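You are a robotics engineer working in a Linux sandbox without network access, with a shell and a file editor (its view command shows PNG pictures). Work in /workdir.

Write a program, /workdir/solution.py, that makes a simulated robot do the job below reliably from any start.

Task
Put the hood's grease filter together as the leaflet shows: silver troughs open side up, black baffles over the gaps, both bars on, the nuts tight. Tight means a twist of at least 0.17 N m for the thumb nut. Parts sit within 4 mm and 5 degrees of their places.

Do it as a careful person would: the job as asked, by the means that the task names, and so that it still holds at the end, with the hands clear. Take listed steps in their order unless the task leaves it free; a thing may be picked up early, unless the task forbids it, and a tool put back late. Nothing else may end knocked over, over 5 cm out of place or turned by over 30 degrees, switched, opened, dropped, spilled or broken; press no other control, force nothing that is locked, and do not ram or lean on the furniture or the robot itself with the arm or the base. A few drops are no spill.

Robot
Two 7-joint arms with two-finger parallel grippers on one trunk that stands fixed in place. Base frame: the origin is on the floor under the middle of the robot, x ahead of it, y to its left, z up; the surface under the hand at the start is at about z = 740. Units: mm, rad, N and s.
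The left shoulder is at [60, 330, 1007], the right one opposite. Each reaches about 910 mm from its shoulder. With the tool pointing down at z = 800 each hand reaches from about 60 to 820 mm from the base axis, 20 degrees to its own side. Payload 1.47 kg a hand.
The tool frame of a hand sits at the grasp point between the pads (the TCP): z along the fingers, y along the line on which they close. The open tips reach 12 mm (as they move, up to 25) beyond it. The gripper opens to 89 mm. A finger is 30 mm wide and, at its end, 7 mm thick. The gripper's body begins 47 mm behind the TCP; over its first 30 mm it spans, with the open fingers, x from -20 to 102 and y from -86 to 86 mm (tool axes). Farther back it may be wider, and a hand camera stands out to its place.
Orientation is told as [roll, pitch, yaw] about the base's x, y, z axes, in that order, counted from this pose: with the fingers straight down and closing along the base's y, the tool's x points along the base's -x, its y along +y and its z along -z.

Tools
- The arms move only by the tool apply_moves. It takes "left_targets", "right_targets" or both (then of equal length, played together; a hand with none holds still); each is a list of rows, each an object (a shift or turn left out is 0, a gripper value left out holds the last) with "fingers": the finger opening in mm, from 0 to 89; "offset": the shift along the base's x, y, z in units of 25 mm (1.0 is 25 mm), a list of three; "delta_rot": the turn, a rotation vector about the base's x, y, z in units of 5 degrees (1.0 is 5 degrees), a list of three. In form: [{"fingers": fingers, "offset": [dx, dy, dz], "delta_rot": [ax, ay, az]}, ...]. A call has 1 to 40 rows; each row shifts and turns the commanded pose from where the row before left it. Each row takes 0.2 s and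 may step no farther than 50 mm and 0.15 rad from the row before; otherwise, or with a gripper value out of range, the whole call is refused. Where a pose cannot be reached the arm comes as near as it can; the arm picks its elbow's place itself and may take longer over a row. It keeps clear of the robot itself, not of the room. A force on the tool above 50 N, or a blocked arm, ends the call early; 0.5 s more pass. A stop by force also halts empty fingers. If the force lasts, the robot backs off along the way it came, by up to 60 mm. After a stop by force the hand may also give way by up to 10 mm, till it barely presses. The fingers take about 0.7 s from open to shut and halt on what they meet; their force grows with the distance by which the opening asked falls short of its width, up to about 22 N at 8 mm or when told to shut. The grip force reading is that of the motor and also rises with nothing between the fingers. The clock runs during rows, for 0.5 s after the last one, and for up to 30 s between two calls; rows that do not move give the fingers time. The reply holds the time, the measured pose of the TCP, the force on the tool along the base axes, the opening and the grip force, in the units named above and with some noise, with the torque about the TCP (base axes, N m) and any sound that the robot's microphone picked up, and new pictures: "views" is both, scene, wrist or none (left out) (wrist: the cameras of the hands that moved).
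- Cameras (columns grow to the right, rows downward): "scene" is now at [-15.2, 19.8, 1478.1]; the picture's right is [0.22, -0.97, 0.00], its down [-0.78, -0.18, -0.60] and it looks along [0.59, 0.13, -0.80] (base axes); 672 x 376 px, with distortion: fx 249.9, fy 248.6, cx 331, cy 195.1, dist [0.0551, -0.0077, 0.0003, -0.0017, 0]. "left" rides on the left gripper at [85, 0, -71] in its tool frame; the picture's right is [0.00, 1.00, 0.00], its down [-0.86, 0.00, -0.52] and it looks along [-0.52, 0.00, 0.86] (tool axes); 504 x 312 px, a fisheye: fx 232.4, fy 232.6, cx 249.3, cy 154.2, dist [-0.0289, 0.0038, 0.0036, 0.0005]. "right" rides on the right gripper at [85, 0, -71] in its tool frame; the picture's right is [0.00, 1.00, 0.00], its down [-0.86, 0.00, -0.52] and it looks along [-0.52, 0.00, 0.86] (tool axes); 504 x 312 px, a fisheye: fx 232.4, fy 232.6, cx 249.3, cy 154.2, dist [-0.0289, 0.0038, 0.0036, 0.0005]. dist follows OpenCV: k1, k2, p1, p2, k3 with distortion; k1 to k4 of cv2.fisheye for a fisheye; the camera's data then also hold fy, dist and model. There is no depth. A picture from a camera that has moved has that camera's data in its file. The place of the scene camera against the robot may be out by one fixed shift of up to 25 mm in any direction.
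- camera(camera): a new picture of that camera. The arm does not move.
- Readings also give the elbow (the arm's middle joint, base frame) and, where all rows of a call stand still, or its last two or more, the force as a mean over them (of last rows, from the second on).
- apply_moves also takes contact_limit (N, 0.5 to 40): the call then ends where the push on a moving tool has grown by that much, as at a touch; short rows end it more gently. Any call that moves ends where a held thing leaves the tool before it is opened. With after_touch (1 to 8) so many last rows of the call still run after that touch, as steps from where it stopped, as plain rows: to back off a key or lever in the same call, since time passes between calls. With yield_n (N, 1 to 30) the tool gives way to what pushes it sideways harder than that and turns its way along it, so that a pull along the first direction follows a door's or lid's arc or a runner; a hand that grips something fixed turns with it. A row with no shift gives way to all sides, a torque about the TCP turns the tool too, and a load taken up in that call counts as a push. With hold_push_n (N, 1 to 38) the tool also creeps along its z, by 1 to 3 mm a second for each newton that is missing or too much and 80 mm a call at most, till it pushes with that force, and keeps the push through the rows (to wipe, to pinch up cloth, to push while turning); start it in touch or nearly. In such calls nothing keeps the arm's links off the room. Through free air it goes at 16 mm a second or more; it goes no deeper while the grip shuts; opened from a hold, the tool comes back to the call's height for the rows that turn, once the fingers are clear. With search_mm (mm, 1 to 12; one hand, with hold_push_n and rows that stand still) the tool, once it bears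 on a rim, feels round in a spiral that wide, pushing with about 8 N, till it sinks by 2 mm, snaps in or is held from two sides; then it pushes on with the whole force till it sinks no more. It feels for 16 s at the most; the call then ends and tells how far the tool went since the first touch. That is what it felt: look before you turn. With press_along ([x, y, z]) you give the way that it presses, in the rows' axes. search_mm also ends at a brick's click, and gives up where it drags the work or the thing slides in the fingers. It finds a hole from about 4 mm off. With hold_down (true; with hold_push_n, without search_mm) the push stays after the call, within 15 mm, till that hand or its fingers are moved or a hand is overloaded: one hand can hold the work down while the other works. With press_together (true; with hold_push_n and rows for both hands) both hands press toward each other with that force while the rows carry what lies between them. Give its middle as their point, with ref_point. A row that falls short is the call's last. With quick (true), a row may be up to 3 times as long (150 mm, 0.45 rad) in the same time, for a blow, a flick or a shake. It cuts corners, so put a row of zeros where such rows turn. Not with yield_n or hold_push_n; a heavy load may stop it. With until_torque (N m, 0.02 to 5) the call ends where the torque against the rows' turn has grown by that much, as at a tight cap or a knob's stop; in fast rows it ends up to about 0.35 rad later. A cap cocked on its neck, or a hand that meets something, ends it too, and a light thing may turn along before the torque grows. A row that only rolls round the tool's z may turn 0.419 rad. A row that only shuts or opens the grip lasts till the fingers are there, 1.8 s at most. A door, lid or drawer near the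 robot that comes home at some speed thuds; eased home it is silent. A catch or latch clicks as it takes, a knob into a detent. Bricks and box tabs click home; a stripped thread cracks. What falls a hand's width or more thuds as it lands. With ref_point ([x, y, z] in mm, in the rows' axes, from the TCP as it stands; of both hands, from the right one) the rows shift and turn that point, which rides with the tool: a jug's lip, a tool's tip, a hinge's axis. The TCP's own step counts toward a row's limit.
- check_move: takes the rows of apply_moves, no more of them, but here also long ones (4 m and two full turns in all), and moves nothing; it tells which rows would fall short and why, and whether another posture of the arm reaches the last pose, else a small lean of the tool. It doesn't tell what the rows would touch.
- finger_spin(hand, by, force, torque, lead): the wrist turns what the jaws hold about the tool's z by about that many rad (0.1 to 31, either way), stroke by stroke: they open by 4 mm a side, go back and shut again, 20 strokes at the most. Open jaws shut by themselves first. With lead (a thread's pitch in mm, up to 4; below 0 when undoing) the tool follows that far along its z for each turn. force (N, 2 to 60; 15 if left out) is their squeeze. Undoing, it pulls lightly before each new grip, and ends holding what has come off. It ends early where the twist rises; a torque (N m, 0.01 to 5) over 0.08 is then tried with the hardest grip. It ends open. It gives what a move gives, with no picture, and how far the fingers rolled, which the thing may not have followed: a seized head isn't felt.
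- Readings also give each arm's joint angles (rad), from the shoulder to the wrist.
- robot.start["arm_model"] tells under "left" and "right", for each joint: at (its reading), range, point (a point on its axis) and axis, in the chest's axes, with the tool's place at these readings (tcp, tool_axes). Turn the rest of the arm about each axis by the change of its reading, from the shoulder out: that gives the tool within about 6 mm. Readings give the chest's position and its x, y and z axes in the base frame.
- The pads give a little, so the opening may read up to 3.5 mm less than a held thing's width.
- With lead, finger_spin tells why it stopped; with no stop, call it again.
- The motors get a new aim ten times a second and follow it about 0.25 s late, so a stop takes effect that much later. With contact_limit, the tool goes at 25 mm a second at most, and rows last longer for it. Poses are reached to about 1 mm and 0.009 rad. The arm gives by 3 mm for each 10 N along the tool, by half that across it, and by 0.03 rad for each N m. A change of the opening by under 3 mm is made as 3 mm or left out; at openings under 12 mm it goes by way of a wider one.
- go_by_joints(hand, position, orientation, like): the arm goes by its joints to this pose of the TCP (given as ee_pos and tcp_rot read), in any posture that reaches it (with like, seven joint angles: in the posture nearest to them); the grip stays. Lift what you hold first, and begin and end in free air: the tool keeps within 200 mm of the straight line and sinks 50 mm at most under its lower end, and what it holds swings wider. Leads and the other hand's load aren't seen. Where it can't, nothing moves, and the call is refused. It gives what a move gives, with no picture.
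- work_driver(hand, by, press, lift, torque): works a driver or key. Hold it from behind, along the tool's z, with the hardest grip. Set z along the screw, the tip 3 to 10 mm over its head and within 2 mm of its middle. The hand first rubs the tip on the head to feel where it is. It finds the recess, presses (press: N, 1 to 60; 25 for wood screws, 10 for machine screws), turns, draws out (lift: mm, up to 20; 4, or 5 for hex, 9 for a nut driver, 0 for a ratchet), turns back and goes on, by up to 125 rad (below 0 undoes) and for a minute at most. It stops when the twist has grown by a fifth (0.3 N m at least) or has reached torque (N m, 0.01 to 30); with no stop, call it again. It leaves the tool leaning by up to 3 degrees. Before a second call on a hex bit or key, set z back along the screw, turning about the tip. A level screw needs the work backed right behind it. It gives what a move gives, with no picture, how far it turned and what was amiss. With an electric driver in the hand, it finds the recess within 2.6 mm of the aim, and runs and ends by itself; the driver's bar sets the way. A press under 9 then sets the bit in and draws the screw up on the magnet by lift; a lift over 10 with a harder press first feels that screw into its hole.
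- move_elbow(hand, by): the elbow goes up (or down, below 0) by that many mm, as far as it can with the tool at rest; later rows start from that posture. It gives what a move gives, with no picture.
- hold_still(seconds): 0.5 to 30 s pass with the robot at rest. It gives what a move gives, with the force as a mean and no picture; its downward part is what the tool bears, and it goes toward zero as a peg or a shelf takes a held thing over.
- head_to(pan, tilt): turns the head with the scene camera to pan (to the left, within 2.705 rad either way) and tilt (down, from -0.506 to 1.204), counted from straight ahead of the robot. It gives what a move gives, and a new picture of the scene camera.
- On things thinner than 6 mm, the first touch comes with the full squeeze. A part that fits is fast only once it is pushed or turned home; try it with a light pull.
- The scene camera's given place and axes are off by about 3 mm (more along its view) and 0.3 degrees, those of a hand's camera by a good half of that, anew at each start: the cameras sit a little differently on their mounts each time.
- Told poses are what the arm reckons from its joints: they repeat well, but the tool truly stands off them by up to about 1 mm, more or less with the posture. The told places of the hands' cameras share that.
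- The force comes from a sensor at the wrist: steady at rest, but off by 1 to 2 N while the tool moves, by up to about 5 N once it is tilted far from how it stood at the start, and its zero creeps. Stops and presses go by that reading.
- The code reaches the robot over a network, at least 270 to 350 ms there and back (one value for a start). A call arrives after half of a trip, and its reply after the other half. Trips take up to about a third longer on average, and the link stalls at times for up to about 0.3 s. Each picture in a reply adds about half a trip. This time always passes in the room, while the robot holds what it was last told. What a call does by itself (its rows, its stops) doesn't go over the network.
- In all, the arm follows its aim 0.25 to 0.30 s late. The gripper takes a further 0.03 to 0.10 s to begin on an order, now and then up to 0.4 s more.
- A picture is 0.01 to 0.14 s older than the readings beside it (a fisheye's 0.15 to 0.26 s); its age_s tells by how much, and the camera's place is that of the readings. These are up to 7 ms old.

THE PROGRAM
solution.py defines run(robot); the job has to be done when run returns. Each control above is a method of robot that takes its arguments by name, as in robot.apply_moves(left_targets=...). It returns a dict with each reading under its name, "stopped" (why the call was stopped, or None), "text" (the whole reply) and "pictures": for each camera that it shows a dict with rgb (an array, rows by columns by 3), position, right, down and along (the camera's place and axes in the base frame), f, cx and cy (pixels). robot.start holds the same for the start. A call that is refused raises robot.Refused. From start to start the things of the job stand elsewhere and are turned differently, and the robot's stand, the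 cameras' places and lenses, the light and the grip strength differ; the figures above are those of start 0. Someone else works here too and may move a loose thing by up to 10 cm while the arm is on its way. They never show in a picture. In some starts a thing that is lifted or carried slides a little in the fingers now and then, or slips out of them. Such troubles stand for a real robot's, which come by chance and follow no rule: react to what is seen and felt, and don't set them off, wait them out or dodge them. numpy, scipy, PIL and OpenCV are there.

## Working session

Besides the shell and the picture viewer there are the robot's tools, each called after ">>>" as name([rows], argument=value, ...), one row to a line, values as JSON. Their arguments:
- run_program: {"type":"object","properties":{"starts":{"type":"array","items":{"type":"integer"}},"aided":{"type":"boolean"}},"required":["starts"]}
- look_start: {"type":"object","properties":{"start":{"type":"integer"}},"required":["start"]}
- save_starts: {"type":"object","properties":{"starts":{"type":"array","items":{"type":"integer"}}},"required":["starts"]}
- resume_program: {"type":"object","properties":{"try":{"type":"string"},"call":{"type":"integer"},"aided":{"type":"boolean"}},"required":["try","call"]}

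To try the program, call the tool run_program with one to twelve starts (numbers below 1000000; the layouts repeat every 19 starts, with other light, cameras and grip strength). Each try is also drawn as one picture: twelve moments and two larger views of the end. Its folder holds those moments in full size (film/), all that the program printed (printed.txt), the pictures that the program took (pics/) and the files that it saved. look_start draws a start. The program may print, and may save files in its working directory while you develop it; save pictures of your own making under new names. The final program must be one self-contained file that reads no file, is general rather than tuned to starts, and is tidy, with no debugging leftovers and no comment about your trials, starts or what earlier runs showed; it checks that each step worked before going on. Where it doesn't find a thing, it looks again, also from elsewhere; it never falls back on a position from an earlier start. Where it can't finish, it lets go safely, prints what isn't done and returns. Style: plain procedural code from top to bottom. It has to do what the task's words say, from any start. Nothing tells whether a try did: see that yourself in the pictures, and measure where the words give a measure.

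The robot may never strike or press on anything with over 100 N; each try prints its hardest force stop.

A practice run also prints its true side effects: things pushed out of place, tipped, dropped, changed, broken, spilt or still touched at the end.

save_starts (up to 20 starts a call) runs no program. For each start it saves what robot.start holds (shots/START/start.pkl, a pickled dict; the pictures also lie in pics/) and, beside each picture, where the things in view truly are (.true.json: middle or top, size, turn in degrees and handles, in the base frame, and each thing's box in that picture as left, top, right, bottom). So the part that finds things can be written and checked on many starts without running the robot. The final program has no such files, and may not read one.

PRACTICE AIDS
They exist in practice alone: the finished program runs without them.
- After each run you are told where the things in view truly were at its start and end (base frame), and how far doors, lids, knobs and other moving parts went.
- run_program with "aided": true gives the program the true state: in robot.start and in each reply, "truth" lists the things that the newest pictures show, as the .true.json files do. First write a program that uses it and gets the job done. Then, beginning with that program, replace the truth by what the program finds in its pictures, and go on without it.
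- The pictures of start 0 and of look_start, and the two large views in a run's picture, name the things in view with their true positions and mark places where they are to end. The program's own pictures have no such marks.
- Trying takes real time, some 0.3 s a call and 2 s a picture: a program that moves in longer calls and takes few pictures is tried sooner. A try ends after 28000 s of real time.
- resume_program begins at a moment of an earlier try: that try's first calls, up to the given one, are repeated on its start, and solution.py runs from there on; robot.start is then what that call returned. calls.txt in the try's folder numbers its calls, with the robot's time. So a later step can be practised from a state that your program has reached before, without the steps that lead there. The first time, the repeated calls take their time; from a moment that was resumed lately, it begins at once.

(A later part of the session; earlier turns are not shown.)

```bash
cd /workdir && cat src/90_* && cat dbg.py aid.py
```

```text
# ---------------------------------------------------------------- fitting the parts

def place_for(hand, frame, kind, number):
    """The pose of a place in the frame, turned to suit the wrist."""
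    place = frame @ PLACES[kind][number]
    return shift(*place[:3, 3]) @ turn(z=90 * SIDE[hand]) if kind == "nut" else facing(hand, place)


def effort(hand, frame, kind, number):
    return stretch(hand, place_for(hand, frame, kind, number) @ inverse(usual_hold(kind)))


def places_served(job, hand, kind):
    """The empty places that this hand reaches, those hardest for the other hand first."""
    numbers = [number for number in empty_places(job, kind) if effort(hand, job.frame.pose, kind, number) <= EASY_REACH]
    return sorted(numbers, key=lambda number: -effort(OTHER[hand], job.frame.pose, kind, number))


def refit_hold(job, views):
    """Measure how the part sits in the fingers, and return it as it hangs in the last view."""
    held = job.held
    riding = [SimpleNamespace(**{**vars(view), "camera": inverse(view.tool) @ view.camera}) for view in views]
    if held.kind == "nut":
        hold, score = fit("nut", held.hold, riding, (1.5, 0.15, 0.5, 0.2, 0.5, 0))
    else:
        hold, score = locate(held.kind, held.hold, riding, (3, 0.15, 1.5, 0.15, 0.4, 0.1), (), 12)
    dbg('   hold', show(hold @ FINGERS_DOWN), '%.2f' % score)  #DBG
    if not holding(job) or score < 0.5 or abs(hold[0, 3] - HANDLING[held.kind].along) > (2.5 if held.kind == "nut" else 20):
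        raise Setback(f"the {held.kind} has shifted in the fingers")
    held.hold = hold
    return [thing(held.kind, view.tool @ hold) for view in views]


def height_over(job, place):
    return (tool_pose(job, job.hand) @ job.held.hold - place)[2, 3]


def lay_in(job, hand, number):
    """Lower the held trough, baffle or bar into its place."""
    held, how = job.held, HANDLING[job.held.kind]
    for along, yaw in ((0, 0), (0, 0), (0, 0.4), (0, -0.4), (1.5, 0), (-1.5, 0)):
        hover = shift(z=how.hover) @ place_for(hand, job.frame.pose, held.kind, number) @ inverse(held.hold)
        inward = np.sign((inverse(hover) @ job.frame.pose)[1, 3])
        travel(job, hand, hover @ (shift(30, 45 * inward, -45) if held.kind == "bar" else shift(15, 0, -20)))
        view = look(job, hand)
        frame = refit_frame(job, [view], 1.5, refit_hold(job, [view]))
        place = place_for(hand, frame, held.kind, number)
        aim(job, hand, held.hold, shift(z=how.hover) @ place @ shift(along) @ turn(z=yaw))
        feel(job, hand, -(how.hover + 4) * UP, 3, step=3)
        dbg('   laid %.1f' % height_over(job, place), info(job, hand)[:90])  #DBG
        for _ in range(2):
            if holding(job) and 3.5 <= height_over(job, place) < how.hover:
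                stir(job, hand)
                dbg('   stir %.1f' % height_over(job, place), info(job, hand)[:90])  #DBG
        if holding(job) and height_over(job, place) < 3.5:
            release(job, how.width + 8)
            job.filled.append((held.kind, number))
            check_seat(job, held.kind, number, look_from(job, hand, [hover @ shift(10, 20 * inward, -45)], place, 89))
            return
    raise Setback(f"the {held.kind} does not go into its place")


def find_thread(job, hand, number):
    """Tap the held nut on its stud at point after point, working toward where it dips, until it sinks on."""
    held = job.held
    place = place_for(hand, job.frame.pose, "nut", number)
    views = look_from(job, hand, [place @ turn(z=SIDE[hand] * yaw) @ shift(z=35) @ inverse(held.hold) for yaw in (150, -30)], place)
    frame = refit_frame(job, views, 1.5, refit_hold(job, views)[:1])
    hover = shift(z=HANDLING["nut"].hover) @ place_for(hand, frame, "nut", number)
    points = [np.array([0.8 * (a + b / 2), 0.7 * b]) for a in range(-3, 4) for b in range(-3, 4) if abs(a + b) < 4]
    point, stud_top, pull, weight = np.array([3.0, 0]), None, np.zeros(2), 0.2
    while points:
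        aim(job, hand, held.hold, hover @ shift(*point))
        touched = feel(job, hand, -10 * UP, 2, step=1.5)
        height = (tool_pose(job, hand) @ held.hold)[2, 3]
        dbg('   tap', np.round(point, 1), '%.1f' % height, touched, job.reading[hand + '_wrist_force'])  #DBG
        if not (touched and holding(job)):
            break
        stud_top = max(stud_top or height, height)
        if stud_top - height > 1.8:
            return
        lift(job, hand, hover[2, 3] - height)
        hint = max(0.0, stud_top - height - 0.4)
        pull, weight = pull + 1.5 * hint * point, weight + hint
        point = points.pop(np.argmin(np.linalg.norm(points - pull / weight, axis=1)))
    raise Setback("the nut does not find its stud")


def screw_on(job, hand, number):
    find_thread(job, hand, number)
    job.held, tight = None, False
    for torque in (0.25, 0.25, 0.25, 0.25, 0.21):
        job.reading = job.robot.finger_spin(hand=hand, by=31, force=15, torque=torque, lead=1.0)
        dbg('   spin', info(job, hand))  #DBG
        tight = "torque asked for" in (job.reading["stopped"] or "")
        if tight:
            break
    rise(job, hand)
    unwind(job, hand)
    if not tight:
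        raise Setback("the nut does not get tight")
    job.filled.append(("nut", number))
    place = place_for(hand, job.frame.pose, "nut", number)
    views = look_from(job, hand, [place @ turn(z=SIDE[hand] * yaw) @ shift(z=75) @ FINGERS_DOWN for yaw in (90, -30)], place, 89)
    refit_frame(job, views, 3)
    check_seat(job, "nut", number, views)


def hand_for(job, part):
    """The hand that can both take the part and fit it, or else the one nearest to it."""
    return min(SIDE, key=lambda hand: apart(shoulder(hand), part.pose) - 60 * (hand == job.hand) * (apart(shoulder(hand), part.pose) < 640)
               - 1000 * (apart(shoulder(hand), part.pose) < 690 and bool(places_served(job, hand, part.kind))))


def handle_one(job, kind):
    """Fit one part of this kind, or move one to where it can be gripped for fitting."""
    parts = sorted((part for part in job.loose if part.kind == kind),
                   key=lambda part: apart(shoulder(hand_for(job, part)), part.pose) + 300 * doubts_about(job, part)
                   + 1000 * (not places_served(job, hand_for(job, part), kind)))
    if not parts:
        raise Setback(f"no loose {kind} is in sight")
    for part in parts:
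        hand = hand_for(job, part)
        examine(job, hand, part)
        grip = plan_grip(job, hand, part)
        if grip:
            take(job, hand, part, grip)
            numbers = places_served(job, hand, kind)
            if not (numbers and grip.exact):
                set_down(job, hand if numbers else OTHER[hand])
                return
            job.held.hold = shift(*job.held.hold[:3, 3]) @ FINGERS_DOWN
            (screw_on if kind == "nut" else lay_in)(job, hand, numbers[0])
            return
    crowding = [other for other in job.loose if other.kind != kind and any(overlap(part, other, 25) for part in parts)]
    if not crowding:
        raise Setback(f"no {kind} can be gripped where it lies")
    move_aside(job, crowding[0])


def move_aside(job, part, keep_free=()):
    hand = min(SIDE, key=lambda hand: apart(shoulder(hand), part.pose))
    examine(job, hand, part)
    grip = plan_grip(job, hand, part)
    if not grip:
        raise Setback(f"a {part.kind} is in the way and cannot be gripped")
    take(job, hand, part, grip)
    set_down(job, hand, keep_free)


# ---------------------------------------------------------------- the frame

def all_in_reach(job, frame, spare=0.0):
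    return all(min(effort(hand, frame, kind, number) for hand in SIDE) <= EASY_REACH - spare
               for kind in PLACES for number in empty_places(job, kind))


def slide_frame(job, way):
    """Slide the frame over the table, holding it at its near side."""
    look_at_frame(job, 3)
    hand, start = job.hand, job.frame.pose
    grip = plan_grip(job, hand, job.frame)
    if not grip:
        raise Setback("the frame cannot be gripped")
    close_on(job, hand, job.frame, grip)
    before = tool_pose(job, hand)
    feel(job, hand, way, 15)
    dbg('   slid', way, info(job, hand))  #DBG
    gone = (tool_pose(job, hand) - before)[:3, 3] * (1, 1, 0)
    job.frame.pose = shift(*gone) @ start
    release(job, grip.wide)
    look_at_frame(job, 3)
    job.pulled += (job.frame.pose - start)[:3, 3]


def bring_frame_near(job):
    """Draw the frame toward the robot if some of its places are out of reach."""
    if all_in_reach(job, job.frame.pose):
        return
    edges = SHAPES["frame"].edges
    outline = carry(job.frame.pose, edges[edges[:, 2] == 0, :3] + 5 * UP)
    options = []
    for angle in np.radians((0, 3, -3, 6, -6, 10, -10, 16, -16, 25, -25)):
        heading = np.array([-np.cos(angle), np.sin(angle), 0])
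        distance = next((d for d in range(10, 220, 5) if all_in_reach(job, shift(*d * heading) @ job.frame.pose, 8)), None)
        if distance:
            swept = np.vstack([outline + d * heading for d in np.linspace(4, distance, 12)])
            in_way = [part for part in job.loose if clearance(swept, [part]) < min(3.0, 0.7 * clearance(outline, [part]))]
            cost = distance + 100 * len(in_way) - 30 * min(clearance(swept, job.boards), 6)
            options.append((cost, distance * heading, in_way))
    if not options:
        raise Setback("the frame is out of reach")
    _, way, in_way = min(options, key=lambda option: option[0])
    for part in in_way:
        move_aside(job, part, [thing("frame", shift(*share * way) @ job.frame.pose) for share in (0.5, 1)])
    slide_frame(job, way)
    if not all_in_reach(job, job.frame.pose):
        raise Setback("the frame did not come within reach")


# ---------------------------------------------------------------- the whole job

def assemble(job):
    """Carry on from wherever the work stands."""
    calibrate_cameras(job)
    for kind, places in PLACES.items():
        for _ in range(4 * len(places)):
            if empty_places(job, kind):
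                bring_frame_near(job)
                handle_one(job, kind)
        if empty_places(job, kind):
            raise Setback(f"a {kind} is still missing from the frame")
        if kind not in job.checked:
            views = look_at_frame(job, 2)
            for number in range(len(places)):
                check_seat(job, kind, number, views)
            job.checked.add(kind)
    if np.linalg.norm(job.pulled) > 5:
        slide_frame(job, -job.pulled)


def run(robot):
    job = SimpleNamespace(robot=robot, reading=robot.start, hand=None, held=None, frame=None, leaflet=None, loose=[], filled=[],
                          doubts=[], calibrated=set(), checked=set(), pulled=np.zeros(3),
                          mount_error={hand: np.eye(4) for hand in SIDE}, white={hand: 0.0 for hand in SIDE})
    dbg_start(job)  #DBG
    for attempt in range(15):
        try:
            let_go(job)
            if job.frame is None:
                park(job, "left")
                park(job, "right")
            survey(job, attempt)
            assemble(job)
            break
        except (Setback, robot.Refused) as trouble:
            print(f"Setback: {trouble}")
            dbg_setback(job, attempt)  #DBG
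    for step in (let_go, lambda job: job.hand and park(job, job.hand)):
        try:
            step(job)
        except (Setback, robot.Refused) as trouble:
            print(f"Setback: {trouble}")
    missing = [f"{len(empty_places(job, kind))} x {kind}" for kind in PLACES if empty_places(job, kind)]
    print("Not fitted: " + ", ".join(missing) if missing else "The filter is assembled and its nuts are tight.")
LOG=open('log.txt','w',buffering=1) if not globals().get('OFFLINE') else None
JOB=[]
def dbg(*a):
    s=' '.join(str(x) for x in a)
    if LOG: LOG.write('%4d %5.0f %s\n'%(JOB[0].robot.n,JOB[0].reading['time'],s))
    else: print(s)
def err(job,kind,pose):
    T=[t for t in getattr(job,'seen_truth',[]) if KIND.get(t['name'])==kind]
    if not T: return ''
    c=carry(pose,(0,0,{'frame':19,'trough':8,'baffle':7,'bar':11,'nut':7.5}[kind]))
    t=min(T,key=lambda t:np.linalg.norm(c-t['centre']))
    return 'err%s t%d'%((c-t['centre']).round(1),t['tilt'])
def dbg_stock(job,frames):
    dbg('stock frame',show(job.frame.pose),'%.2f'%job.frame.score,['%.2f'%f.score for f in frames[:3]],'leaflet',job.leaflet.pose[:2,3].round(),'%.2f'%job.leaflet.score,len(job.boards))
    for k in PLACES: dbg('   ',k,' '.join('(%d,%d,%d|%.2f)'%(*p.pose[:3,3],p.score) for p in job.loose if p.kind==k))
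class Counted:
    def __init__(s,r): s.r=r; s.n=0; s.start=r.start; s.Refused=r.Refused
    def __getattr__(s,k):
        def f(**kw):
            s.n+=1; return getattr(s.r,k)(**kw)
        return f
def dbg_start(job):
    JOB.append(job); job.robot=Counted(job.robot)
def dbg_setback(job,attempt):
    import sys
    dbg('SETBACK',sys.exc_info()[1],'|',info(job,job.hand or 'left'))
    dbg('   truth',[(KIND[t['name']],t['centre'],t['yaw'],t['tilt']) for t in getattr(job,'seen_truth',[]) if t['name'] in KIND and job.hand and np.hypot(*(np.array(t['centre'])-job.reading[job.hand+'_ee_pos'])[:2])<90])
    if attempt>=MAXSET: raise SystemExit
MAXSET=4
import pickle
KIND={'filter frame':'frame','silver trough':'trough','black baffle':'baffle','clamp bar':'bar','thumb nut':'nut'}
def truth_parts(T):
    out=[]
    for t in T:
        if t['name'] not in KIND: continue
        k=KIND[t['name']]; c=t['centre']
        out.append(SimpleNamespace(kind=k,tilt=t['tilt'],pose=shift(c[0],c[1],c[2]-t['size'][2]/2)@turn(z=t['yaw']+(90 if k in('trough','baffle') else 0))))
    return out
def newjob(robot):
    return SimpleNamespace(robot=robot,reading=robot.start,mount_error={'left':np.eye(4),'right':np.eye(4)})
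def show(p): return '(%.1f %.1f %.1f | %.2f %.2f %.2f)'%(*p[:3,3],*Rotation.from_matrix(p[:3,:3]).as_euler('xyz',degrees=True))
def info(job,h):
    r=job.reading; return '%s F%s T%s w%.1f %s'%(r[h+'_ee_pos'],r[h+'_wrist_force'],r[h+'_ft_torque'],r[h+'_gripper_width'],' | '.join(l for l in r['text'].split('\n') if not l.startswith(('left','right','time','chest','head'))))
```

```bash
cd /workdir && cat dev.py ds.py rep.py t6.py t5.py; ls runs; nproc
```

```text
import glob,json,pickle,os,sys
for _f in sorted(glob.glob('/workdir/src/*.py')): exec(compile(open(_f).read(),_f,'exec'))
def loadpic(path):
    p=json.load(open(path+'.json')); p['rgb']=cv2.imread(path+'.png')[:,:,::-1].copy(); return p
def save(name,ims,cols=2):
    H=max(i.shape[0] for i in ims); W=max(i.shape[1] for i in ims); rows=(len(ims)+cols-1)//cols
    M=np.zeros((rows*H,cols*W,3),np.uint8)
    for k,i in enumerate(ims): M[k//cols*H:k//cols*H+i.shape[0],k%cols*W:k%cols*W+i.shape[1]]=i
    cv2.imwrite('/workdir/tmp/'+name,M[:,:,::-1])
def draw(view,parts,s=2,mask=False,label=''):
    im=cv2.resize(view.rgb,None,fx=s,fy=s,interpolation=cv2.INTER_CUBIC)
    if mask:
        for c in cv2.findContours(cv2.resize(view.open,None,fx=s,fy=s),cv2.RETR_LIST,cv2.CHAIN_APPROX_NONE)[0]: cv2.drawContours(im,[c],0,(0,255,255),1)
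    col={'frame':(0,255,0),'trough':(0,200,255),'baffle':(255,0,255),'bar':(255,255,0),'nut':(255,0,0)}
    for k,pose in parts:
        e=edges_from(k,(inverse(pose)@view.camera)[:3,3]); uv=project(view,carry(pose,e[:,:3]))
        for u in uv[in_sight(view,uv)]:
            x,y=int((u[0]+.5)*s),int((u[1]+.5)*s); im[y:y+1+(s>=2),x:x+1+(s>=2)]=col.get(k,(255,255,255))
    cv2.putText(im,label,(3,14),0,0.45,(0,255,0),1)
    return im
DATA={int(p.split('start')[1].split('/')[0]):p for p in sorted(glob.glob('/workdir/runs/*/data.pkl'))}
def data(n): return pickle.load(open(DATA[n],'rb'))
def views_of(L): return [make_view(p,w,np.eye(4)) for h,p,w,t in L]
exec(open('/workdir/aid.py').read())
def put(im,txt):
    im=im.copy(); cv2.putText(im,str(txt),(3,14),0,0.45,(0,255,0),1); return im
def match(parts,pose,kinds,tol=6):
    for p in parts:
        if p.kind in kinds and apart(p.pose,pose)<tol and (p.kind=='nut' or abs((yaw_of(p.pose)-yaw_of(pose)+90)%180-90)<3): return p
def balanced(D):
    V=views_of(D['survey']); W=[]
    for h in (0,1):
        px=np.vstack([v.log[v.open>0][::20] for v in V[5*h:5*h+5]]); px=px[px[:,0]>np.median(px[:,0])]; u=px[:,0]-px[:,1]
        g=px[u<np.percentile(u,50)]; w=np.median(g-g[:,1:2],0); W.append(w)
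        for v in V[5*h:5*h+5]: v.log=v.log-w
    return V,W
def patch(v,c,r=30,s=3,parts=()):
    u=project(v,np.array(c,float)); im=draw(v,parts,s) if parts else cv2.resize(v.rgb,None,fx=s,fy=s,interpolation=cv2.INTER_CUBIC)
    return cv2.getRectSubPix(im,(2*r*s,2*r*s),(float(u[0]*s),float(u[1]*s)))
import re
def P6(s):
    v=[float(x) for x in re.findall(r'-?\d+\.?\d*',s)]; p=shift(*v[:3]); p[:3,:3]=Rotation.from_euler('xyz',v[3:6],degrees=True).as_matrix(); return p
def mounts(run):
    return {l.split()[3]:P6(l[l.index('('):l.index(')')]) for l in open('/workdir/runs/%s/log.txt'%run) if ' cal ' in l}
def rv(run,n,w):
    f=glob.glob('/workdir/runs/%s/pics/%03d_*.png'%(run,n))[0][:-4]; return make_view(loadpic(f),w,mounts(run)[f.split('_')[-1]])
def picmap(run):
    calls=[int(l.split()[0]) for l in open('/workdir/runs/%s/calls.txt'%run) if l.split()[3]=='camera']
    files=sorted((f[:-4] for f in glob.glob('/workdir/runs/%s/pics/*.png'%run) if '/000_' not in f),key=lambda f:int(f.split('/')[-1].split('_')[0]))
    return dict(zip(calls,files))
def rv(run,n,w):
    f=picmap(run)[n]; return make_view(loadpic(f),w,mounts(run).get(f.split('_')[-1],np.eye(4)))
exec(open('/workdir/dev.py').read())
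def events(run,kind):
    """examine triples with flat true pose, and hold views"""
    L=open('/workdir/runs/%s/log.txt'%run).read().split('\n'); pm=picmap(run); calls=sorted(pm); E=[];H=[]
    for l in L:
        w=l.split()
        if len(w)>4 and w[2]=='examine' and w[4]==kind and 'err[' in l:
            n=int(w[0]); pose=P6(l[l.index('('):l.index(')')]); err=np.array([float(x) for x in re.findall(r'-?\d+\.?\d*',l[l.index('err[')+4:l.index(']')])]); t=int(w[-1][1:])
            if np.abs(err).max()>8: continue
            c=carry(pose,(0,0,{'trough':8,'baffle':7,'bar':11,'nut':7.5}[kind]))-err
            E.append(SimpleNamespace(run=run,n=n,calls=[k for k in calls if k<=n][-3:],pose=pose,centre=c,tilt=t,score=float(w[-1-len(l[l.index('err['):].split())])))
        if len(w)>4 and w[2]=='examine': last=w[4]
        if len(w)>4 and w[2]=='hold' and last==kind: H.append(SimpleNamespace(run=run,n=int(w[0]),hold=P6(l[l.index('('):l.index(')')])@FINGERS_DOWN))
    return E,H
import sys,glob,re
# short report of runs with a given prefix
for d in sorted(glob.glob('/workdir/runs/%s_*'%sys.argv[1]),key=lambda d:int(d.split('start')[1])):
    try: L=open(d+'/log.txt').read().split('\n')
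    except Exception: print(d,'no log'); continue
    P=open(d+'/printed.txt').read().strip().split('\n')
    n=lambda k:sum(k in l for l in L)
    print(d.split('/')[-1],L[-2][:10],'exam',n(' examine '),'down',n(' down ('),'laid',n(' laid '),'stir',n(' stir '),'seat',n(' seat '),'taps',n(' tap '),'|',P[-1][:100])
    for i,l in enumerate(L):
        if 'SETBACK' in l: print('    ',l.split('|')[0][:130])
# survey margins: true vs false candidates
exec(open('/workdir/t2.py').read().split("if __name__")[0])
def dbg_stock(job,frames): print("   ",["%.2f"%f.score for f in frames], job.leaflet.pose[:2,3].round(), job.frame.pose[:2,3].round())
_po=pick_out
def pick_out(job,found): job.found=found; _po(job,found)
for n in [int(a) for a in sys.argv[1:]] or DATA:
    job,V,D=mk(n); take_stock(job,V); parts=truth_parts(D['truth'])
    out=[]
    for k in ('trough','baffle','bar','nut'):
        T=[p.score for p in job.loose if p.kind==k and match(parts,p.pose,[k],9)]
        F=[p for p in job.found if p.kind==k and not any(same_thing(p,o) for o in job.loose if match(parts,o.pose,[o.kind],9))]
        f=max(F,key=lambda p:p.score,default=None)
        out.append('%s %d min %.2f false %s'%(k,len(T),min(T,default=0),f and '%.2f(%d,%d,%d)'%(f.score,*f.pose[:3,3])))
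    print(n,' | '.join(out),flush=True)
exec(open('/workdir/ds.py').read())
RUNS=sys.argv[1:] or ('022_start0','022_start1','022_start3','022_start4','019_start6')
rs=np.random.default_rng(0)
for kind,c in (('trough',8),('baffle',7),('bar',11)):
    E=[];H=[]
    for r in RUNS:
        e,h=events(r,kind); E+=e[:7]; H+=h[:5]
    F=[];S=[]
    for e in E:
        if e.tilt: continue
        V=[rv(e.run,n,89) for n in e.calls]; flat=shift(*e.centre[:2],round(e.centre[2])-c)@turn(z=yaw_of(e.pose))
        p,s=locate(kind,flat@nudge(rs.normal(size=6)*(4,1.5,2,3,0.7,0.7)),V,(6,3,3,6,1.5,1.5),(),96); x=inverse(flat)@p
        F.append(np.r_[carry(x,(0,0,c))-(0,0,c),turn_of(x)]); S.append(s)
    F=np.array(F); print(kind,len(F),'score %.2f min %.2f'%(np.mean(S),min(S)),'mean',F.mean(0).round(1),'rms',np.sqrt((F**2).mean(0)).round(1),'max',abs(F).max(0).round(1))
    F=[]
    for h in H:
        v=rv(h.run,h.n,HANDLING[kind].width); V=[SimpleNamespace(**{**vars(v),"camera":inverse(v.tool)@v.camera})]
        p,s=locate(kind,usual_hold(kind),V,(3,0.15,1.5,0.15,0.4,0.1),(),12); x=inverse(usual_hold(kind))@p; F.append(np.r_[x[:3,3],turn_of(x),s])
    F=np.array(F); print('   hold',len(F),'mean',F.mean(0).round(2),'sd',F.std(0).round(2),'x',F[:,0].round(1),'z',F[:,2].round(1))
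002_start1
003_start1
005_start1
006_start2
007_start1
008_start20
009_start6
010_start6
011_start6
012_start6
013_start6
014_start6
015_start6
016_start6
017_start0
017_start1
017_start10
017_start11
017_start13
017_start14
017_start17
017_start18
017_start3
017_start4
017_start8
017_start9
018_start13
018_start6
019_start6
020_start6
021_start6
022_start0
022_start1
022_start3
022_start4
023_start0
023_start11
023_start13
023_start14
023_start17
023_start2
023_start3
023_start4
023_start5
023_start8
2
```

```bash
cd /workdir && cat t2.py ed.py; python3 rep.py 023; grep -h -n "slid" -B4 -A3 runs/023_start{2,4,11,13,17}/log.txt | cut -c1-330
```

```text
exec(open('dev.py').read()); OFFLINE=1; exec(open('dbg.py').read())
import time
class R:
    def check_move(s,**k): return {'every row is in reach':1}
def mk(n):
    D=data(n); V,W=balanced(D); st=pickle.load(open('shots/%d/start.pkl'%n,'rb'))
    job=SimpleNamespace(robot=R(),reading=st,hand=None,held=None,frame=None,leaflet=None,loose=[],filled=[],doubts=[],pulled=np.zeros(3))
    return job,V,D
if __name__=='__main__':
  def slide_frame(job,way): print('   SLIDE',way.round()); job.frame.pose=shift(*way)@job.frame.pose; g=plan_grip(job,'left',job.frame); print('     ',g and (show(g.tool@FINGERS_DOWN),g.width,g.wide,g.room))
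  def move_aside(job,p,k=()): print('   ASIDE',p.kind,show(p.pose))
  def dbg_stock(*a): pass
  for n in DATA:
    job,V,D=mk(n); t=time.time(); take_stock(job,V); parts=truth_parts(D['truth'])
    print(n,'%.0fs'%(time.time()-t),len(job.loose),'matched',sum(match(parts,p.pose,[p.kind],9) is not None for p in job.loose),'min %.2f'%min(p.score for p in job.loose))
    bring_frame_near(job); t=time.time()
    for p in job.loose:
        if p.kind=='nut': continue
        p.flat=tilt_of(p.pose)<5
        if p.flat: p.pose=level(p.pose,748 if p.pose[2,3]>744 else 740)
        h=hand_for(job,p); g=plan_grip(job,h,p)
        if not g or not g.exact: print('     ',p.kind,h,show(p.pose),g and (show(g.tool@FINGERS_DOWN),g.width,g.wide,round(g.room,1),round(g.shallow,1)))
    print('      plan %.1fs'%(time.time()-t))
def sub(f,a,b,n=1):
    f='/workdir/src/'+[x for x in __import__('os').listdir('/workdir/src') if x.startswith(str(f))][0] if isinstance(f,int) else f
    s=open(f).read(); assert a in s,(f,a); assert n==0 or s.count(a)==1,(f,a,s.count(a)); open(f,'w').write(s.replace(a,b))
023_start0  314   567 exam 10 down 2 laid 4 stir 2 seat 4 taps 0 | Setback: the trough is not where it was seen
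      177   294 SETBACK the trough is not where it was seen 
      208   356 SETBACK the trough is not where it was seen 
      239   419 SETBACK the trough is not where it was seen 
      282   507 SETBACK the trough could not be set down 
      314   567 SETBACK the trough is not where it was seen 
023_start2  567  1760 exam 17 down 2 laid 11 stir 8 seat 30 taps 13 | The filter is assembled and its nuts are tight.
023_start3  452   840 exam 15 down 3 laid 8 stir 7 seat 13 taps 0 | Setback: no baffle can be gripped where it lies
      175   327 SETBACK no loose trough is in sight 
      209   394 SETBACK the trough is no longer where it was 
      388   709 SETBACK the fingers did not get hold of the baffle 
      421   774 SETBACK no baffle can be gripped where it lies 
      452   840 SETBACK no baffle can be gripped where it lies 
023_start4  706  1909 exam 20 down 2 laid 11 stir 4 seat 30 taps 17 | The filter is assembled and its nuts are tight.
      137   241 SETBACK the trough is not where it was seen 
      187   334 SETBACK no loose trough is in sight 
      218   397 SETBACK no trough can be gripped where it lies 
      249   462 SETBACK the trough is not where it was seen 
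023_start5  617  1699 exam 19 down 3 laid 11 stir 2 seat 30 taps 19 | The filter is assembled and its nuts are tight.
       54   109 SETBACK the left arm was stopped: stopped in row 7 (left hand): the held thing left the tool; the commanded pose is now
023_start8  659  1862 exam 22 down 5 laid 11 stir 4 seat 30 taps 12 | The filter is assembled and its nuts are tight.
      185   315 SETBACK the trough slipped out of the fingers 
      435   744 SETBACK the right arm was stopped: stopped in row 1 (right hand): the held thing left the tool; the commanded pose is n
023_start11  661  2013 exam 19 down 3 laid 12 stir 7 seat 30 taps 13 | The filter is assembled and its nuts are tight.
       96   165 SETBACK the trough has shifted in the fingers 
      139   245 SETBACK the fingers did not get hold of the trough 
023_start13  595  1635 exam 17 down 2 laid 11 stir 4 seat 30 taps 18 | The filter is assembled and its nuts are tight.
023_start14  698  1805 exam 26 down 3 laid 11 stir 5 seat 25 taps 10 | Setback: no nut can be gripped where it lies
       97   172 SETBACK the left arm was stopped: stopped in row 4 (left hand): the held thing left the tool; the commanded pose is now
      314   503 SETBACK the right arm was stopped: stopped in row 5 (right hand): the held thing left the tool; the commanded pose is n
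      478   806 SETBACK the right arm was stopped: stopped in row 4 (right hand): the held thing left the tool; the commanded pose is n
      667  1737 SETBACK no nut can be gripped where it lies 
      698  1805 SETBACK no nut can be gripped where it lies 
023_start17  815  2115 exam 24 down 5 laid 11 stir 8 seat 30 taps 19 | The filter is assembled and its nuts are tight.
      114   194 SETBACK the fingers met something on their way to the trough 
      153   263 SETBACK the fingers met something on their way to the trough 
      254   434 SETBACK the fingers met something on their way to the trough 
      465   800 SETBACK the right arm was stopped: stopped in row 4 (right hand): the held thing left the tool; the commanded pose is n
8-  42    89    frame (655.4 9.4 739.9 | -0.00 0.00 163.34) 0.75 err[ 0.4 -0.6 -0.1] t0
9-  45    94    grip (528.3 47.4 775.7 | 0.00 0.00 73.34) w5/18 room 5.0 shallow 0.0 exact 0 cost 6.1 seen 0.66 0.1
10-  46    96    aim 1 (-0.3 0.2 0.2 | 0.11 -0.11 -0.34)
11-  48   100    shut [528.2, 47.4, 775.7] F[-0.8, 0.5, 0.7] T[-0.06, 0.04, -0.11] w5.3 
12:  49   106    slid [-94.47958006   9.93020401   0.        ] [435.1, 57.5, 775.8] F[0.7, 0.5, 0.4] T[-0.13, -0.01, 0.01] w4.9 
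13-  55   115    frame (563.2 20.1 740.0 | -0.00 -0.00 163.66) 0.73 err[ 0.2 -0.9  0. ] t0
14-  61   123 examine left trough (525.9 278.5 748.3 | 1.30 -0.14 89.18) 0.75 err[ 1.1 -0.5  0.3] t0
15-  64   126    grip (526.0 263.7 775.7 | 0.00 -0.00 89.19) w30/43 room 5.0 shallow 0.0 exact 1 cost -10.5 seen 0.81 0.5
--
221- 553  1736    frame (559.6 13.2 740.0 | -0.00 -0.00 163.74) 0.71 err[ 0.6 -0.8  0. ] t0
222- 556  1741    grip (432.3 50.3 775.7 | 0.00 0.00 73.74) w5/18 room 5.0 shallow 0.0 exact 0 cost 4.1 seen 0.76 0.5
223- 558  1744    aim 0.7 (0.2 -0.2 -0.0 | -0.23 0.00 -0.05)
224- 560  1749    shut [432.5, 50.0, 777.2] F[-0.6, -0.2, -0.4] T[0.08, -0.12, 0.01] w4.9 
225: 561  1751    slid [ 92.18643246 -10.75804322  -0.        ] [440.8, 48.9, 777.3] F[3.0, -0.1, -0.3] T[-0.08, -0.15, -0.08] w4.9 stopped in row 4 (left hand): the force on the tool changed by as much as was asked; the commanded pose now lies on the row's line, as far along as the tool got
226- 567  1760    frame (568.6 11.3 739.8 | -0.00 0.00 163.49) 0.75 err[ 0.6 -0.7 -0.2] t0
--
8-  42    88    frame (628.6 42.3 739.8 | 0.03 -0.02 9.74) 0.74 err[-0.4  1.3 -0.2] t0
9-  45    92    grip (497.9 19.9 775.7 | 0.00 0.00 99.74) w5/18 room 5.0 shallow 0.0 exact 0 cost 4.3 seen 0.68 0.5
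10-  48    96    aim 0.4 (-0.6 -0.7 0.6 | -0.11 0.00 -0.12)
11-  50   101    shut [497.8, 20.6, 775.0] F[0.0, 0.4, 0.0] T[-0.02, -0.05, 0.07] w4.8 
12:  51   106    slid [-72.0946272  -20.67280169   0.        ] [425.9, -0.7, 775.4] F[1.5, 0.2, -0.3] T[0.06, -0.05, 0.05] w4.8 
13-  57   115    frame (556.4 20.7 739.9 | 0.00 -0.00 9.56) 0.75 err[ 0.3  1.7 -0.1] t0
14-  63   124 examine left trough (501.5 321.8 747.6 | 1.68 -0.56 89.69) 0.67 err[-0.2  1.7 -0.4] t0
15-  66   127    grip (501.6 306.8 775.7 | 0.00 -0.00 89.70) w30/43 room 5.0 shallow 0.0 exact 1 cost -10.5 seen 0.69 0.1
--
255- 692  1884    frame (557.4 21.8 739.6 | -0.00 -0.00 9.94) 0.80 err[ 0.4  0.8 -0.4] t0
256- 695  1889    grip (426.8 -1.1 775.7 | 0.00 0.00 -80.06) w5/18 room 5.0 shallow 0.0 exact 0 cost 2.9 seen 0.87 0.8
257- 697  1892    aim 0.7 (0.3 -0.2 -0.1 | -0.17 0.00 0.04)
258- 699  1896    shut [426.6, -1.1, 777.3] F[-1.1, -1.2, 0.9] T[0.09, 0.07, 0.02] w4.8 
259: 700  1900    slid [72.2621012  21.65007719 -0.        ] [463.2, 9.7, 777.0] F[3.1, 1.0, 0.5] T[0.13, -0.06, 0.04] w4.8 stopped in row 12 (right hand): the force on the tool changed by as much as was asked; the commanded pose now lies on the row's line, as far along as the tool got
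260- 706  1909    frame (593.9 32.4 739.7 | -0.00 -0.00 9.84) 0.83 err[-0.1  0.4 -0.3] t0
--
8-  42    83    frame (618.7 1.6 740.0 | 0.01 0.01 6.82) 0.67 err[-1.3  0.5 -0. ] t0
9-  45    87    grip (487.0 -14.2 775.7 | 0.00 0.00 96.82) w5/18 room 5.0 shallow 0.0 exact 0 cost 3.5 seen 0.56 0.5
10-  48    91    aim 0.4 (-0.1 -0.5 0.4 | 0.00 0.23 0.22)
11-  50    96    shut [487.2, -14.2, 775.3] F[0.0, -0.3, 0.4] T[0.06, -0.03, -0.02] w4.8 
12:  51    99    slid [-44.93832906  -2.35511803   0.        ] [443.0, -16.3, 775.2] F[1.5, 1.1, 0.4] T[-0.08, -0.1, 0.08] w4.8 
13-  57   108    frame (574.1 -1.1 740.0 | 0.00 -0.00 6.71) 0.68 err[-0.9 -0.1  0. ] t0
14-  63   116 examine left trough (504.8 315.1 748.8 | 3.29 -0.23 90.27) 0.68 err[0.3 0.1 0.7] t0
15-  66   119    grip (505.5 300.4 775.7 | 0.00 -0.00 90.26) w30/43 room 5.0 shallow 0.0 exact 1 cost -10.5 seen 0.77 0.9
--
249- 647  1990    frame (567.6 0.1 739.7 | -0.00 -0.01 7.19) 0.70 err[-1.4  1.1 -0.3] t0
250- 650  1995    grip (436.0 -16.5 775.7 | 0.00 0.00 97.19) w5/18 room 5.0 shallow 0.0 exact 0 cost 2.5 seen 0.71 0.7
251- 652  1998    aim 0.7 (0.1 -0.3 -0.3 | -0.17 0.00 0.02)
252- 654  2002    shut [436.4, -16.2, 774.9] F[-0.6, 0.8, -0.8] T[-0.04, -0.15, -0.17] w5.3 
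253: 655  2004    slid [44.60674058  2.6841987  -0.        ] [445.0, -15.9, 774.8] F[3.1, 0.2, -1.0] T[-0.07, -0.18, -0.12] w5.3 stopped in row 5 (left hand): the force on the tool changed by as much as was asked; the commanded pose now lies on the row's line, as far along as the tool got
254- 661  2013    frame (576.1 0.4 739.9 | 0.00 -0.01 7.21) 0.69 err[-0.9  0.4 -0.1] t0
--
8-  42    87    frame (614.6 25.5 739.7 | -0.01 0.03 178.73) 0.78 err[ 1.6  0.5 -0.3] t0
9-  45    92    grip (482.0 28.4 775.7 | 0.00 0.00 88.73) w5/18 room 5.0 shallow 0.0 exact 0 cost 2.4 seen 0.68 0.2
10-  48    96    aim 0.4 (1.1 -0.4 -0.6 | 0.00 0.29 0.27)
11-  50   100    shut [481.9, 27.9, 775.5] F[-0.8, 0.5, 0.2] T[-0.2, 0.0, -0.14] w4.8 
12:  51   103    slid [-35.   0.   0.] [447.1, 27.6, 775.7] F[1.7, 0.5, 0.2] T[-0.07, -0.02, 0.02] w4.8 
13-  57   112    frame (580.5 26.0 739.7 | -0.00 0.00 179.02) 0.76 err[ 1.5 -0.  -0.3] t0
14-  63   121 examine left trough (486.4 275.6 748.3 | 0.93 -0.03 88.53) 0.71 err[1.5 0.6 0.3] t0
15-  66   124    grip (486.2 260.7 775.7 | 0.00 -0.00 88.55) w30/43 room 5.0 shallow 0.0 exact 1 cost -10.5 seen 0.74 0.1
--
226- 580  1608    frame (580.9 25.7 739.2 | 0.00 0.02 179.71) 0.69 err[ 1.9 -0.3 -0.8] t0
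227- 583  1613    grip (448.3 26.4 775.7 | 0.00 0.00 89.71) w5/18 room 5.0 shallow 0.0 exact 0 cost 1.5 seen 0.85 0.9
228- 586  1618    aim 0.4 (0.9 -0.2 -0.0 | 0.17 0.11 0.21)
229- 588  1622    shut [446.7, 26.2, 777.1] F[-2.9, 0.6, 1.2] T[-0.05, 0.0, 0.06] w4.8 
230: 589  1625    slid [34.08955917 -0.53303585 -0.        ] [473.6, 25.0, 777.1] F[3.8, -0.5, 0.3] T[0.07, -0.06, -0.04] w4.8 stopped in row 9 (left hand): the force on the tool changed by as much as was asked; the commanded pose now lies on the row's line, as far along as the tool got
231- 595  1635    frame (607.0 24.2 739.4 | -0.00 0.01 179.39) 0.77 err[ 1.   0.2 -0.6] t0
--
8-  42    86    frame (639.0 140.2 740.0 | -0.01 -0.01 90.06) 0.74 err[-1.   0.2 -0. ] t0
9-  45    88    grip (550.5 164.1 776.3 | 0.00 0.00 90.06) w23/36 room 5.0 shallow 0.0 exact 0 cost 5.4 seen 0.72 0.2
10-  47    91    aim 0.7 (-0.2 -0.2 0.1 | -0.11 0.00 0.28)
11-  49    96    shut [550.7, 164.0, 776.3] F[0.3, 0.4, 0.6] T[-0.12, -0.15, 0.04] w22.1 
12:  50    99    slid [-39.78087581   4.18113853   0.        ] [511.8, 168.7, 776.7] F[2.3, 0.1, 0.1] T[-0.28, 0.02, 0.1] w22.1 
13-  56   106    frame (598.8 144.4 740.0 | 0.00 -0.00 90.12) 0.74 err[-1.2 -0.6 -0. ] t0
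14-  62   113 examine left trough (517.0 396.5 747.8 | -4.69 3.75 120.02) 0.83 err[-0.8  0.7 -0.3] t7
15-  65   116    grip (521.7 384.0 776.3 | -4.69 3.75 120.02) w30/43 room 5.0 shallow 0.0 exact 0 cost -7.5 seen 0.86 0.4
--
289- 802  2097    frame (592.1 141.3 740.1 | 0.00 -0.00 90.74) 0.76 err[-0.9  0.3  0.1] t0
290- 805  2101    grip (507.1 140.2 798.1 | 0.00 0.00 90.74) w12/24 room 3.9 shallow 0.0 exact 0 cost 4.3 seen 0.82 0.3
291- 806  2103    aim 1 (-0.2 0.3 0.6 | -0.11 -0.11 -0.36)
292- 808  2107    shut [507.5, 140.5, 798.0] F[-0.9, 0.3, 0.5] T[0.23, -0.03, 0.23] w12.0 
293: 809  2109    slid [40.26759574 -4.20149611 -0.        ] [515.7, 139.8, 797.8] F[3.2, 0.2, -0.2] T[-0.12, -0.06, -0.02] w12.0 stopped in row 5 (left hand): the force on the tool changed by as much as was asked; the commanded pose now lies on the row's line, as far along as the tool got
294- 815  2115    frame (600.3 139.6 739.9 | -0.00 -0.00 90.46) 0.75 err[-0.7 -0.4 -0.1] t0
```

```bash
cd /workdir && grep -n "examine\|SETBACK\|stock\|   trough\|truth\| grip " runs/023_start0/log.txt | cut -c1-260; echo; grep -n "examine\|SETBACK\|stock\|   trough\|truth\| grip " runs/023_start4/log.txt | cut -c1-260 | head -40
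```

```text
1:  24    37 stock frame (611.6 88.1 740.0 | -0.00 -0.00 92.63) 1.04 ['1.04', '0.59', '0.57'] leaflet [850. 106.] 0.90 3
2:  24    37     trough (666,357,747|0.70) (545,353,750|0.68) (726,358,749|0.56) (785,359,750|0.54) (855,433,740|0.51)
9:  45    88    grip (521.0 106.1 776.3 | 0.00 0.00 93.02) w23/36 room 5.0 shallow 0.0 exact 0 cost 4.5 seen 0.60 0.3
14:  62   111 examine left trough (543.9 352.9 748.7 | 2.62 -0.66 91.28) 0.68 err[ 0.3 -1.2  0.7] t0
15:  65   115    grip (544.8 338.2 775.7 | 0.00 -0.00 91.36) w30/43 room 5.0 shallow 0.0 exact 1 cost -10.5 seen 0.71 0.3
24:  88   154 examine left trough (664.2 355.9 748.5 | 0.97 -0.26 91.23) 0.67 err[ 0.3 -1.1  0.5] t0
25:  91   157    grip (664.8 341.1 775.7 | 0.00 -0.00 91.25) w30/43 room 5.0 shallow 0.0 exact 1 cost -10.5 seen 0.74 0.3
33: 110   187 examine left trough (724.4 357.7 748.0 | 0.51 -0.38 91.30) 0.65 err[ 0.4 -0.4  0. ] t0
34: 113   191    grip (724.8 342.7 775.7 | 0.00 -0.00 91.29) w30/43 room 5.0 shallow 0.0 exact 1 cost -10.5 seen 0.72 0.2
43: 134   229 examine left trough (784.0 358.6 748.4 | 0.60 -0.37 91.33) 0.63 err[ 0.1 -0.5  0.4] t0
44: 137   232    grip (783.6 343.8 775.7 | -3.00 0.01 91.31) w30/43 room 5.0 shallow 0.8 exact 0 cost -6.5 seen 0.63 0.2
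48: 154   259 examine left trough (434.6 84.5 740.1 | 3.22 -1.00 89.82) 0.60 err[ 0.1 -1.6  0.1] t0
49: 157   262    grip (435.1 69.8 767.7 | 0.00 -0.00 89.81) w30/43 room 5.0 shallow 0.0 exact 1 cost -10.5 seen 0.75 0.3
57: 177   294 examine left trough (858.0 432.2 737.7 | -13.69 -1.75 87.12) 0.45 err[ 2.1  0.  -2.5] t0
58: 177   294 SETBACK the trough is not where it was seen | [808.8, 404.1, 830.5] F[0.6, 0.4, 0.5] T[-0.04, 0.08, -0.02] w88.9 
59: 177   294    truth [('trough', [854.0, 432.0, 748.0], 177.0, 0)]
60: 200   333 stock frame (593.4 86.4 740.0 | 0.00 -0.00 93.59) 1.26 ['1.26', '0.71', '0.73'] leaflet [850. 108.] 0.92 3
61: 200   333     trough (853,432,737|0.40)
65: 208   356 examine left trough (852.9 431.6 739.1 | 1.61 0.11 86.89) 0.48 err[-0.9 -0.4 -0.9] t0
66: 208   356 SETBACK the trough is not where it was seen | [805.3, 403.6, 830.4] F[-0.1, 0.0, 0.2] T[0.02, -0.02, -0.01] w88.9 
67: 208   356    truth [('trough', [854.0, 432.0, 748.0], 177.0, 0)]
68: 231   393 stock frame (593.2 86.2 740.0 | -0.00 0.00 93.53) 1.17 ['1.17', '0.86', '0.74'] leaflet [850. 102.] 0.98 3
69: 231   393     trough (852,432,737|0.50)
73: 239   419 examine left trough (853.1 431.5 740.6 | 2.12 0.37 86.41) 0.49 err[-0.6 -0.4  0.6] t0
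74: 239   419 SETBACK the trough is not where it was seen | [803.7, 403.9, 830.9] F[0.2, -0.1, 0.7] T[0.04, 0.04, -0.01] w88.9 
75: 239   419    truth [('trough', [854.0, 432.0, 748.0], 177.0, 0)]
76: 262   456 stock frame (593.2 86.4 740.0 | 0.00 -0.00 93.56) 1.29 ['1.29', '0.79', '0.79'] leaflet [850. 102.] 0.98 3
77: 262   456     trough (564,211,751|0.46)
81: 270   479 examine left trough (591.3 212.9 748.7 | 19.48 -0.20 3.79) 0.57 err[ 3.5 28.3  4.3] t0
82: 273   485    grip (606.9 203.3 778.8 | -19.48 0.20 -176.21) w30/36 room 1.6 shallow 4.2 exact 0 cost -0.3 seen 0.71 1.5
86: 282   507 SETBACK the trough could not be set down | [433.8, 71.5, 784.3] F[0.0, -0.2, 0.9] T[0.03, 0.05, 0.0] w0.0 stopped in row 13 (left hand): the force on the tool changed by as much as was asked; the commanded pose now lies on the row's line, as far 
87: 282   507    truth []
88: 306   545 stock frame (440.7 63.4 740.0 | -0.00 -0.00 54.36) 1.27 ['1.27', '0.84', '0.73'] leaflet [850. 102.] 0.98 3
89: 306   545     trough (514,157,739|0.44)
93: 314   567 examine left trough (517.0 158.6 740.4 | 13.72 -1.83 144.26) 0.55 err[21.3 18.  -3.9] t0
94: 314   567 SETBACK the trough is not where it was seen | [519.7, 112.2, 824.7] F[0.1, 0.5, 0.6] T[-0.06, 0.01, 0.0] w88.9 
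95: 314   567    truth [('trough', [497.0, 142.0, 752.0], 55.0, 0), ('trough', [468.0, 102.0, 752.0], 54.0, 0)]

1:  24    42 stock frame (628.4 44.8 740.0 | -0.00 -0.00 9.76) 1.01 ['1.01', '0.56', '0.58'] leaflet [795.  46.] 0.79 3
2:  24    42     trough (501,324,746|0.85) (561,324,747|0.72) (621,324,744|0.66) (742,322,746|0.60) (795,382,740|0.39)
9:  45    92    grip (497.9 19.9 775.7 | 0.00 0.00 99.74) w5/18 room 5.0 shallow 0.0 exact 0 cost 4.3 seen 0.68 0.5
14:  63   124 examine left trough (501.5 321.8 747.6 | 1.68 -0.56 89.69) 0.67 err[-0.2  1.7 -0.4] t0
15:  66   127    grip (501.6 306.8 775.7 | 0.00 -0.00 89.70) w30/43 room 5.0 shallow 0.0 exact 1 cost -10.5 seen 0.69 0.1
23:  88   161 examine left trough (561.7 321.0 747.9 | 1.23 -0.37 89.74) 0.66 err[-0.1  0.9 -0.1] t0
24:  91   164    grip (561.9 306.0 775.7 | 0.00 -0.00 89.75) w30/43 room 5.0 shallow 0.0 exact 1 cost -10.5 seen 0.69 0.2
32: 113   198 examine left trough (621.9 320.5 748.0 | 1.05 -0.65 89.68) 0.65 err[0.1 1.4 0. ] t0
33: 116   202    grip (622.0 305.7 775.7 | 0.00 -0.00 89.65) w30/43 room 5.0 shallow 0.0 exact 1 cost -10.5 seen 0.68 0.4
42: 137   241 examine left trough (740.8 319.5 746.8 | 5.26 -0.21 89.36) 0.44 err[56.5 18.5 -1.2] t0
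43: 137   241 SETBACK the trough is not where it was seen | [706.7, 292.6, 824.8] F[0.0, 0.1, -0.4] T[-0.02, 0.01, -0.01] w88.8 
44: 137   241    truth [('trough', [685.0, 301.0, 756.0], 1.0, 0)]
45: 160   280 stock frame (556.2 21.2 740.0 | 0.00 -0.00 9.57) 1.31 ['1.31', '0.78', '0.54'] leaflet [800.  52.] 0.92 3
46: 160   280     trough (685,302,746|0.72)
50: 168   304 examine left trough (684.6 302.7 747.5 | 1.37 -0.46 91.08) 0.64 err[-0.2  1.7 -0.5] t0
51: 171   308    grip (685.1 287.7 775.7 | 0.00 -0.00 91.09) w30/43 room 5.0 shallow 0.0 exact 1 cost -10.5 seen 0.61 0.2
59: 187   334 SETBACK no loose trough is in sight | [533.4, -8.5, 840.9] F[0.5, 0.1, -0.1] T[-0.01, 0.07, 0.0] w88.8 
60: 187   334    truth [('frame', [556.0, 21.0, 759.0], -171.0, 0), ('trough', [603.0, 29.0, 752.0], 10.0, 0), ('trough', [556.0, 20.0, 752.0], 10.0, 0), ('trough', [508.0, 13.0, 752.0], 9.0, 0)]
61: 210   373 stock frame (556.3 21.5 740.0 | -0.00 -0.00 9.59) 1.31 ['1.31', '0.81', '0.75'] leaflet [800.  58.] 0.93 3
62: 210   373     trough (681,47,736|0.56)
66: 218   397 examine left trough (677.4 50.9 739.7 | 33.60 -0.04 99.47) 0.57 err[30.7 14.6 -5.6] t0
67: 218   397 SETBACK no trough can be gripped where it lies | [653.1, 11.9, 824.1] F[0.3, -0.3, -0.1] T[0.05, 0.04, 0.01] w88.8 
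68: 218   397    truth [('trough', [651.0, 37.0, 752.0], 9.0, 0), ('trough', [603.0, 29.0, 752.0], 10.0, 0)]
69: 241   437 stock frame (556.2 21.3 740.0 | -0.00 -0.00 9.50) 1.31 ['1.31', '0.77', '0.68'] leaflet [800.  50.] 0.95 3
70: 241   437     trough (677,53,740|0.47)
74: 249   462 examine left trough (676.5 48.3 743.2 | -3.10 -0.74 99.52) 0.00 err[25.1 11.2 -0.8] t0
75: 249   462 SETBACK the trough is not where it was seen | [647.8, 17.8, 823.3] F[0.5, -0.2, 0.3] T[0.01, 0.08, 0.0] w88.8 
76: 249   462    truth [('trough', [651.0, 37.0, 752.0], 9.0, 0), ('trough', [603.0, 29.0, 752.0], 10.0, 0)]
77: 272   503 stock frame (556.2 21.3 740.0 | 0.00 -0.00 9.55) 1.31 ['1.31', '0.79', '0.71'] leaflet [800.  50.] 0.95 3
78: 272   503     trough (795,378,744|0.51)
82: 280   526 examine left trough (795.0 377.6 745.7 | 18.88 -1.15 91.72) 0.63 err[0.6 0.6 0.2] t18
83: 283   529    grip (783.5 391.3 777.1 | -2.10 -2.22 92.34) w1/14 room 2.9 shallow 0.2 exact 0 cost 5.5 seen 0.63 0.6
87: 300   556 examine left trough (417.1 247.1 740.4 | 2.03 -0.13 90.35) 0.65 err[-0.7  1.1  0.4] t0
88: 303   560    grip (417.5 232.3 767.7 | 0.00 -0.00 90.46) w30/43 room 5.0 shallow 0.0 exact 1 cost -10.5 seen 0.70 0.2
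103: 332   612 examine right baffle (538.2 -240.0 747.7 | -0.40 0.06 97.52) 0.77 err[ 0.1 -0.  -0.3] t0
104: 335   616    grip (536.2 -225.1 775.6 | 0.00 0.00 -82.50) w31/44 room 5.0 shallow 0.0 exact 1 cost -10.5 seen 0.75 0.3
112: 357   650 examine right baffle (597.9 -232.1 747.7 | -0.25 -0.12 97.52) 0.78 err[ 0.9 -0.1 -0.3] t0
113: 360   654    grip (595.9 -217.1 775.6 | 0.00 0.00 -82.49) w31/44 room 5.0 shallow 0.0 exact 1 cost -10.5 seen 0.78 2.4
121: 378   683 examine right baffle (657.3 -223.9 748.1 | -0.16 -0.20 97.47) 0.79 err[0.3 0.  0.1] t0
122: 381   686    grip (655.3 -209.0 775.6 | 0.00 0.00 -82.51) w31/44 room 5.0 shallow 0.0 exact 1 cost -10.5 seen 0.81 0.3
```

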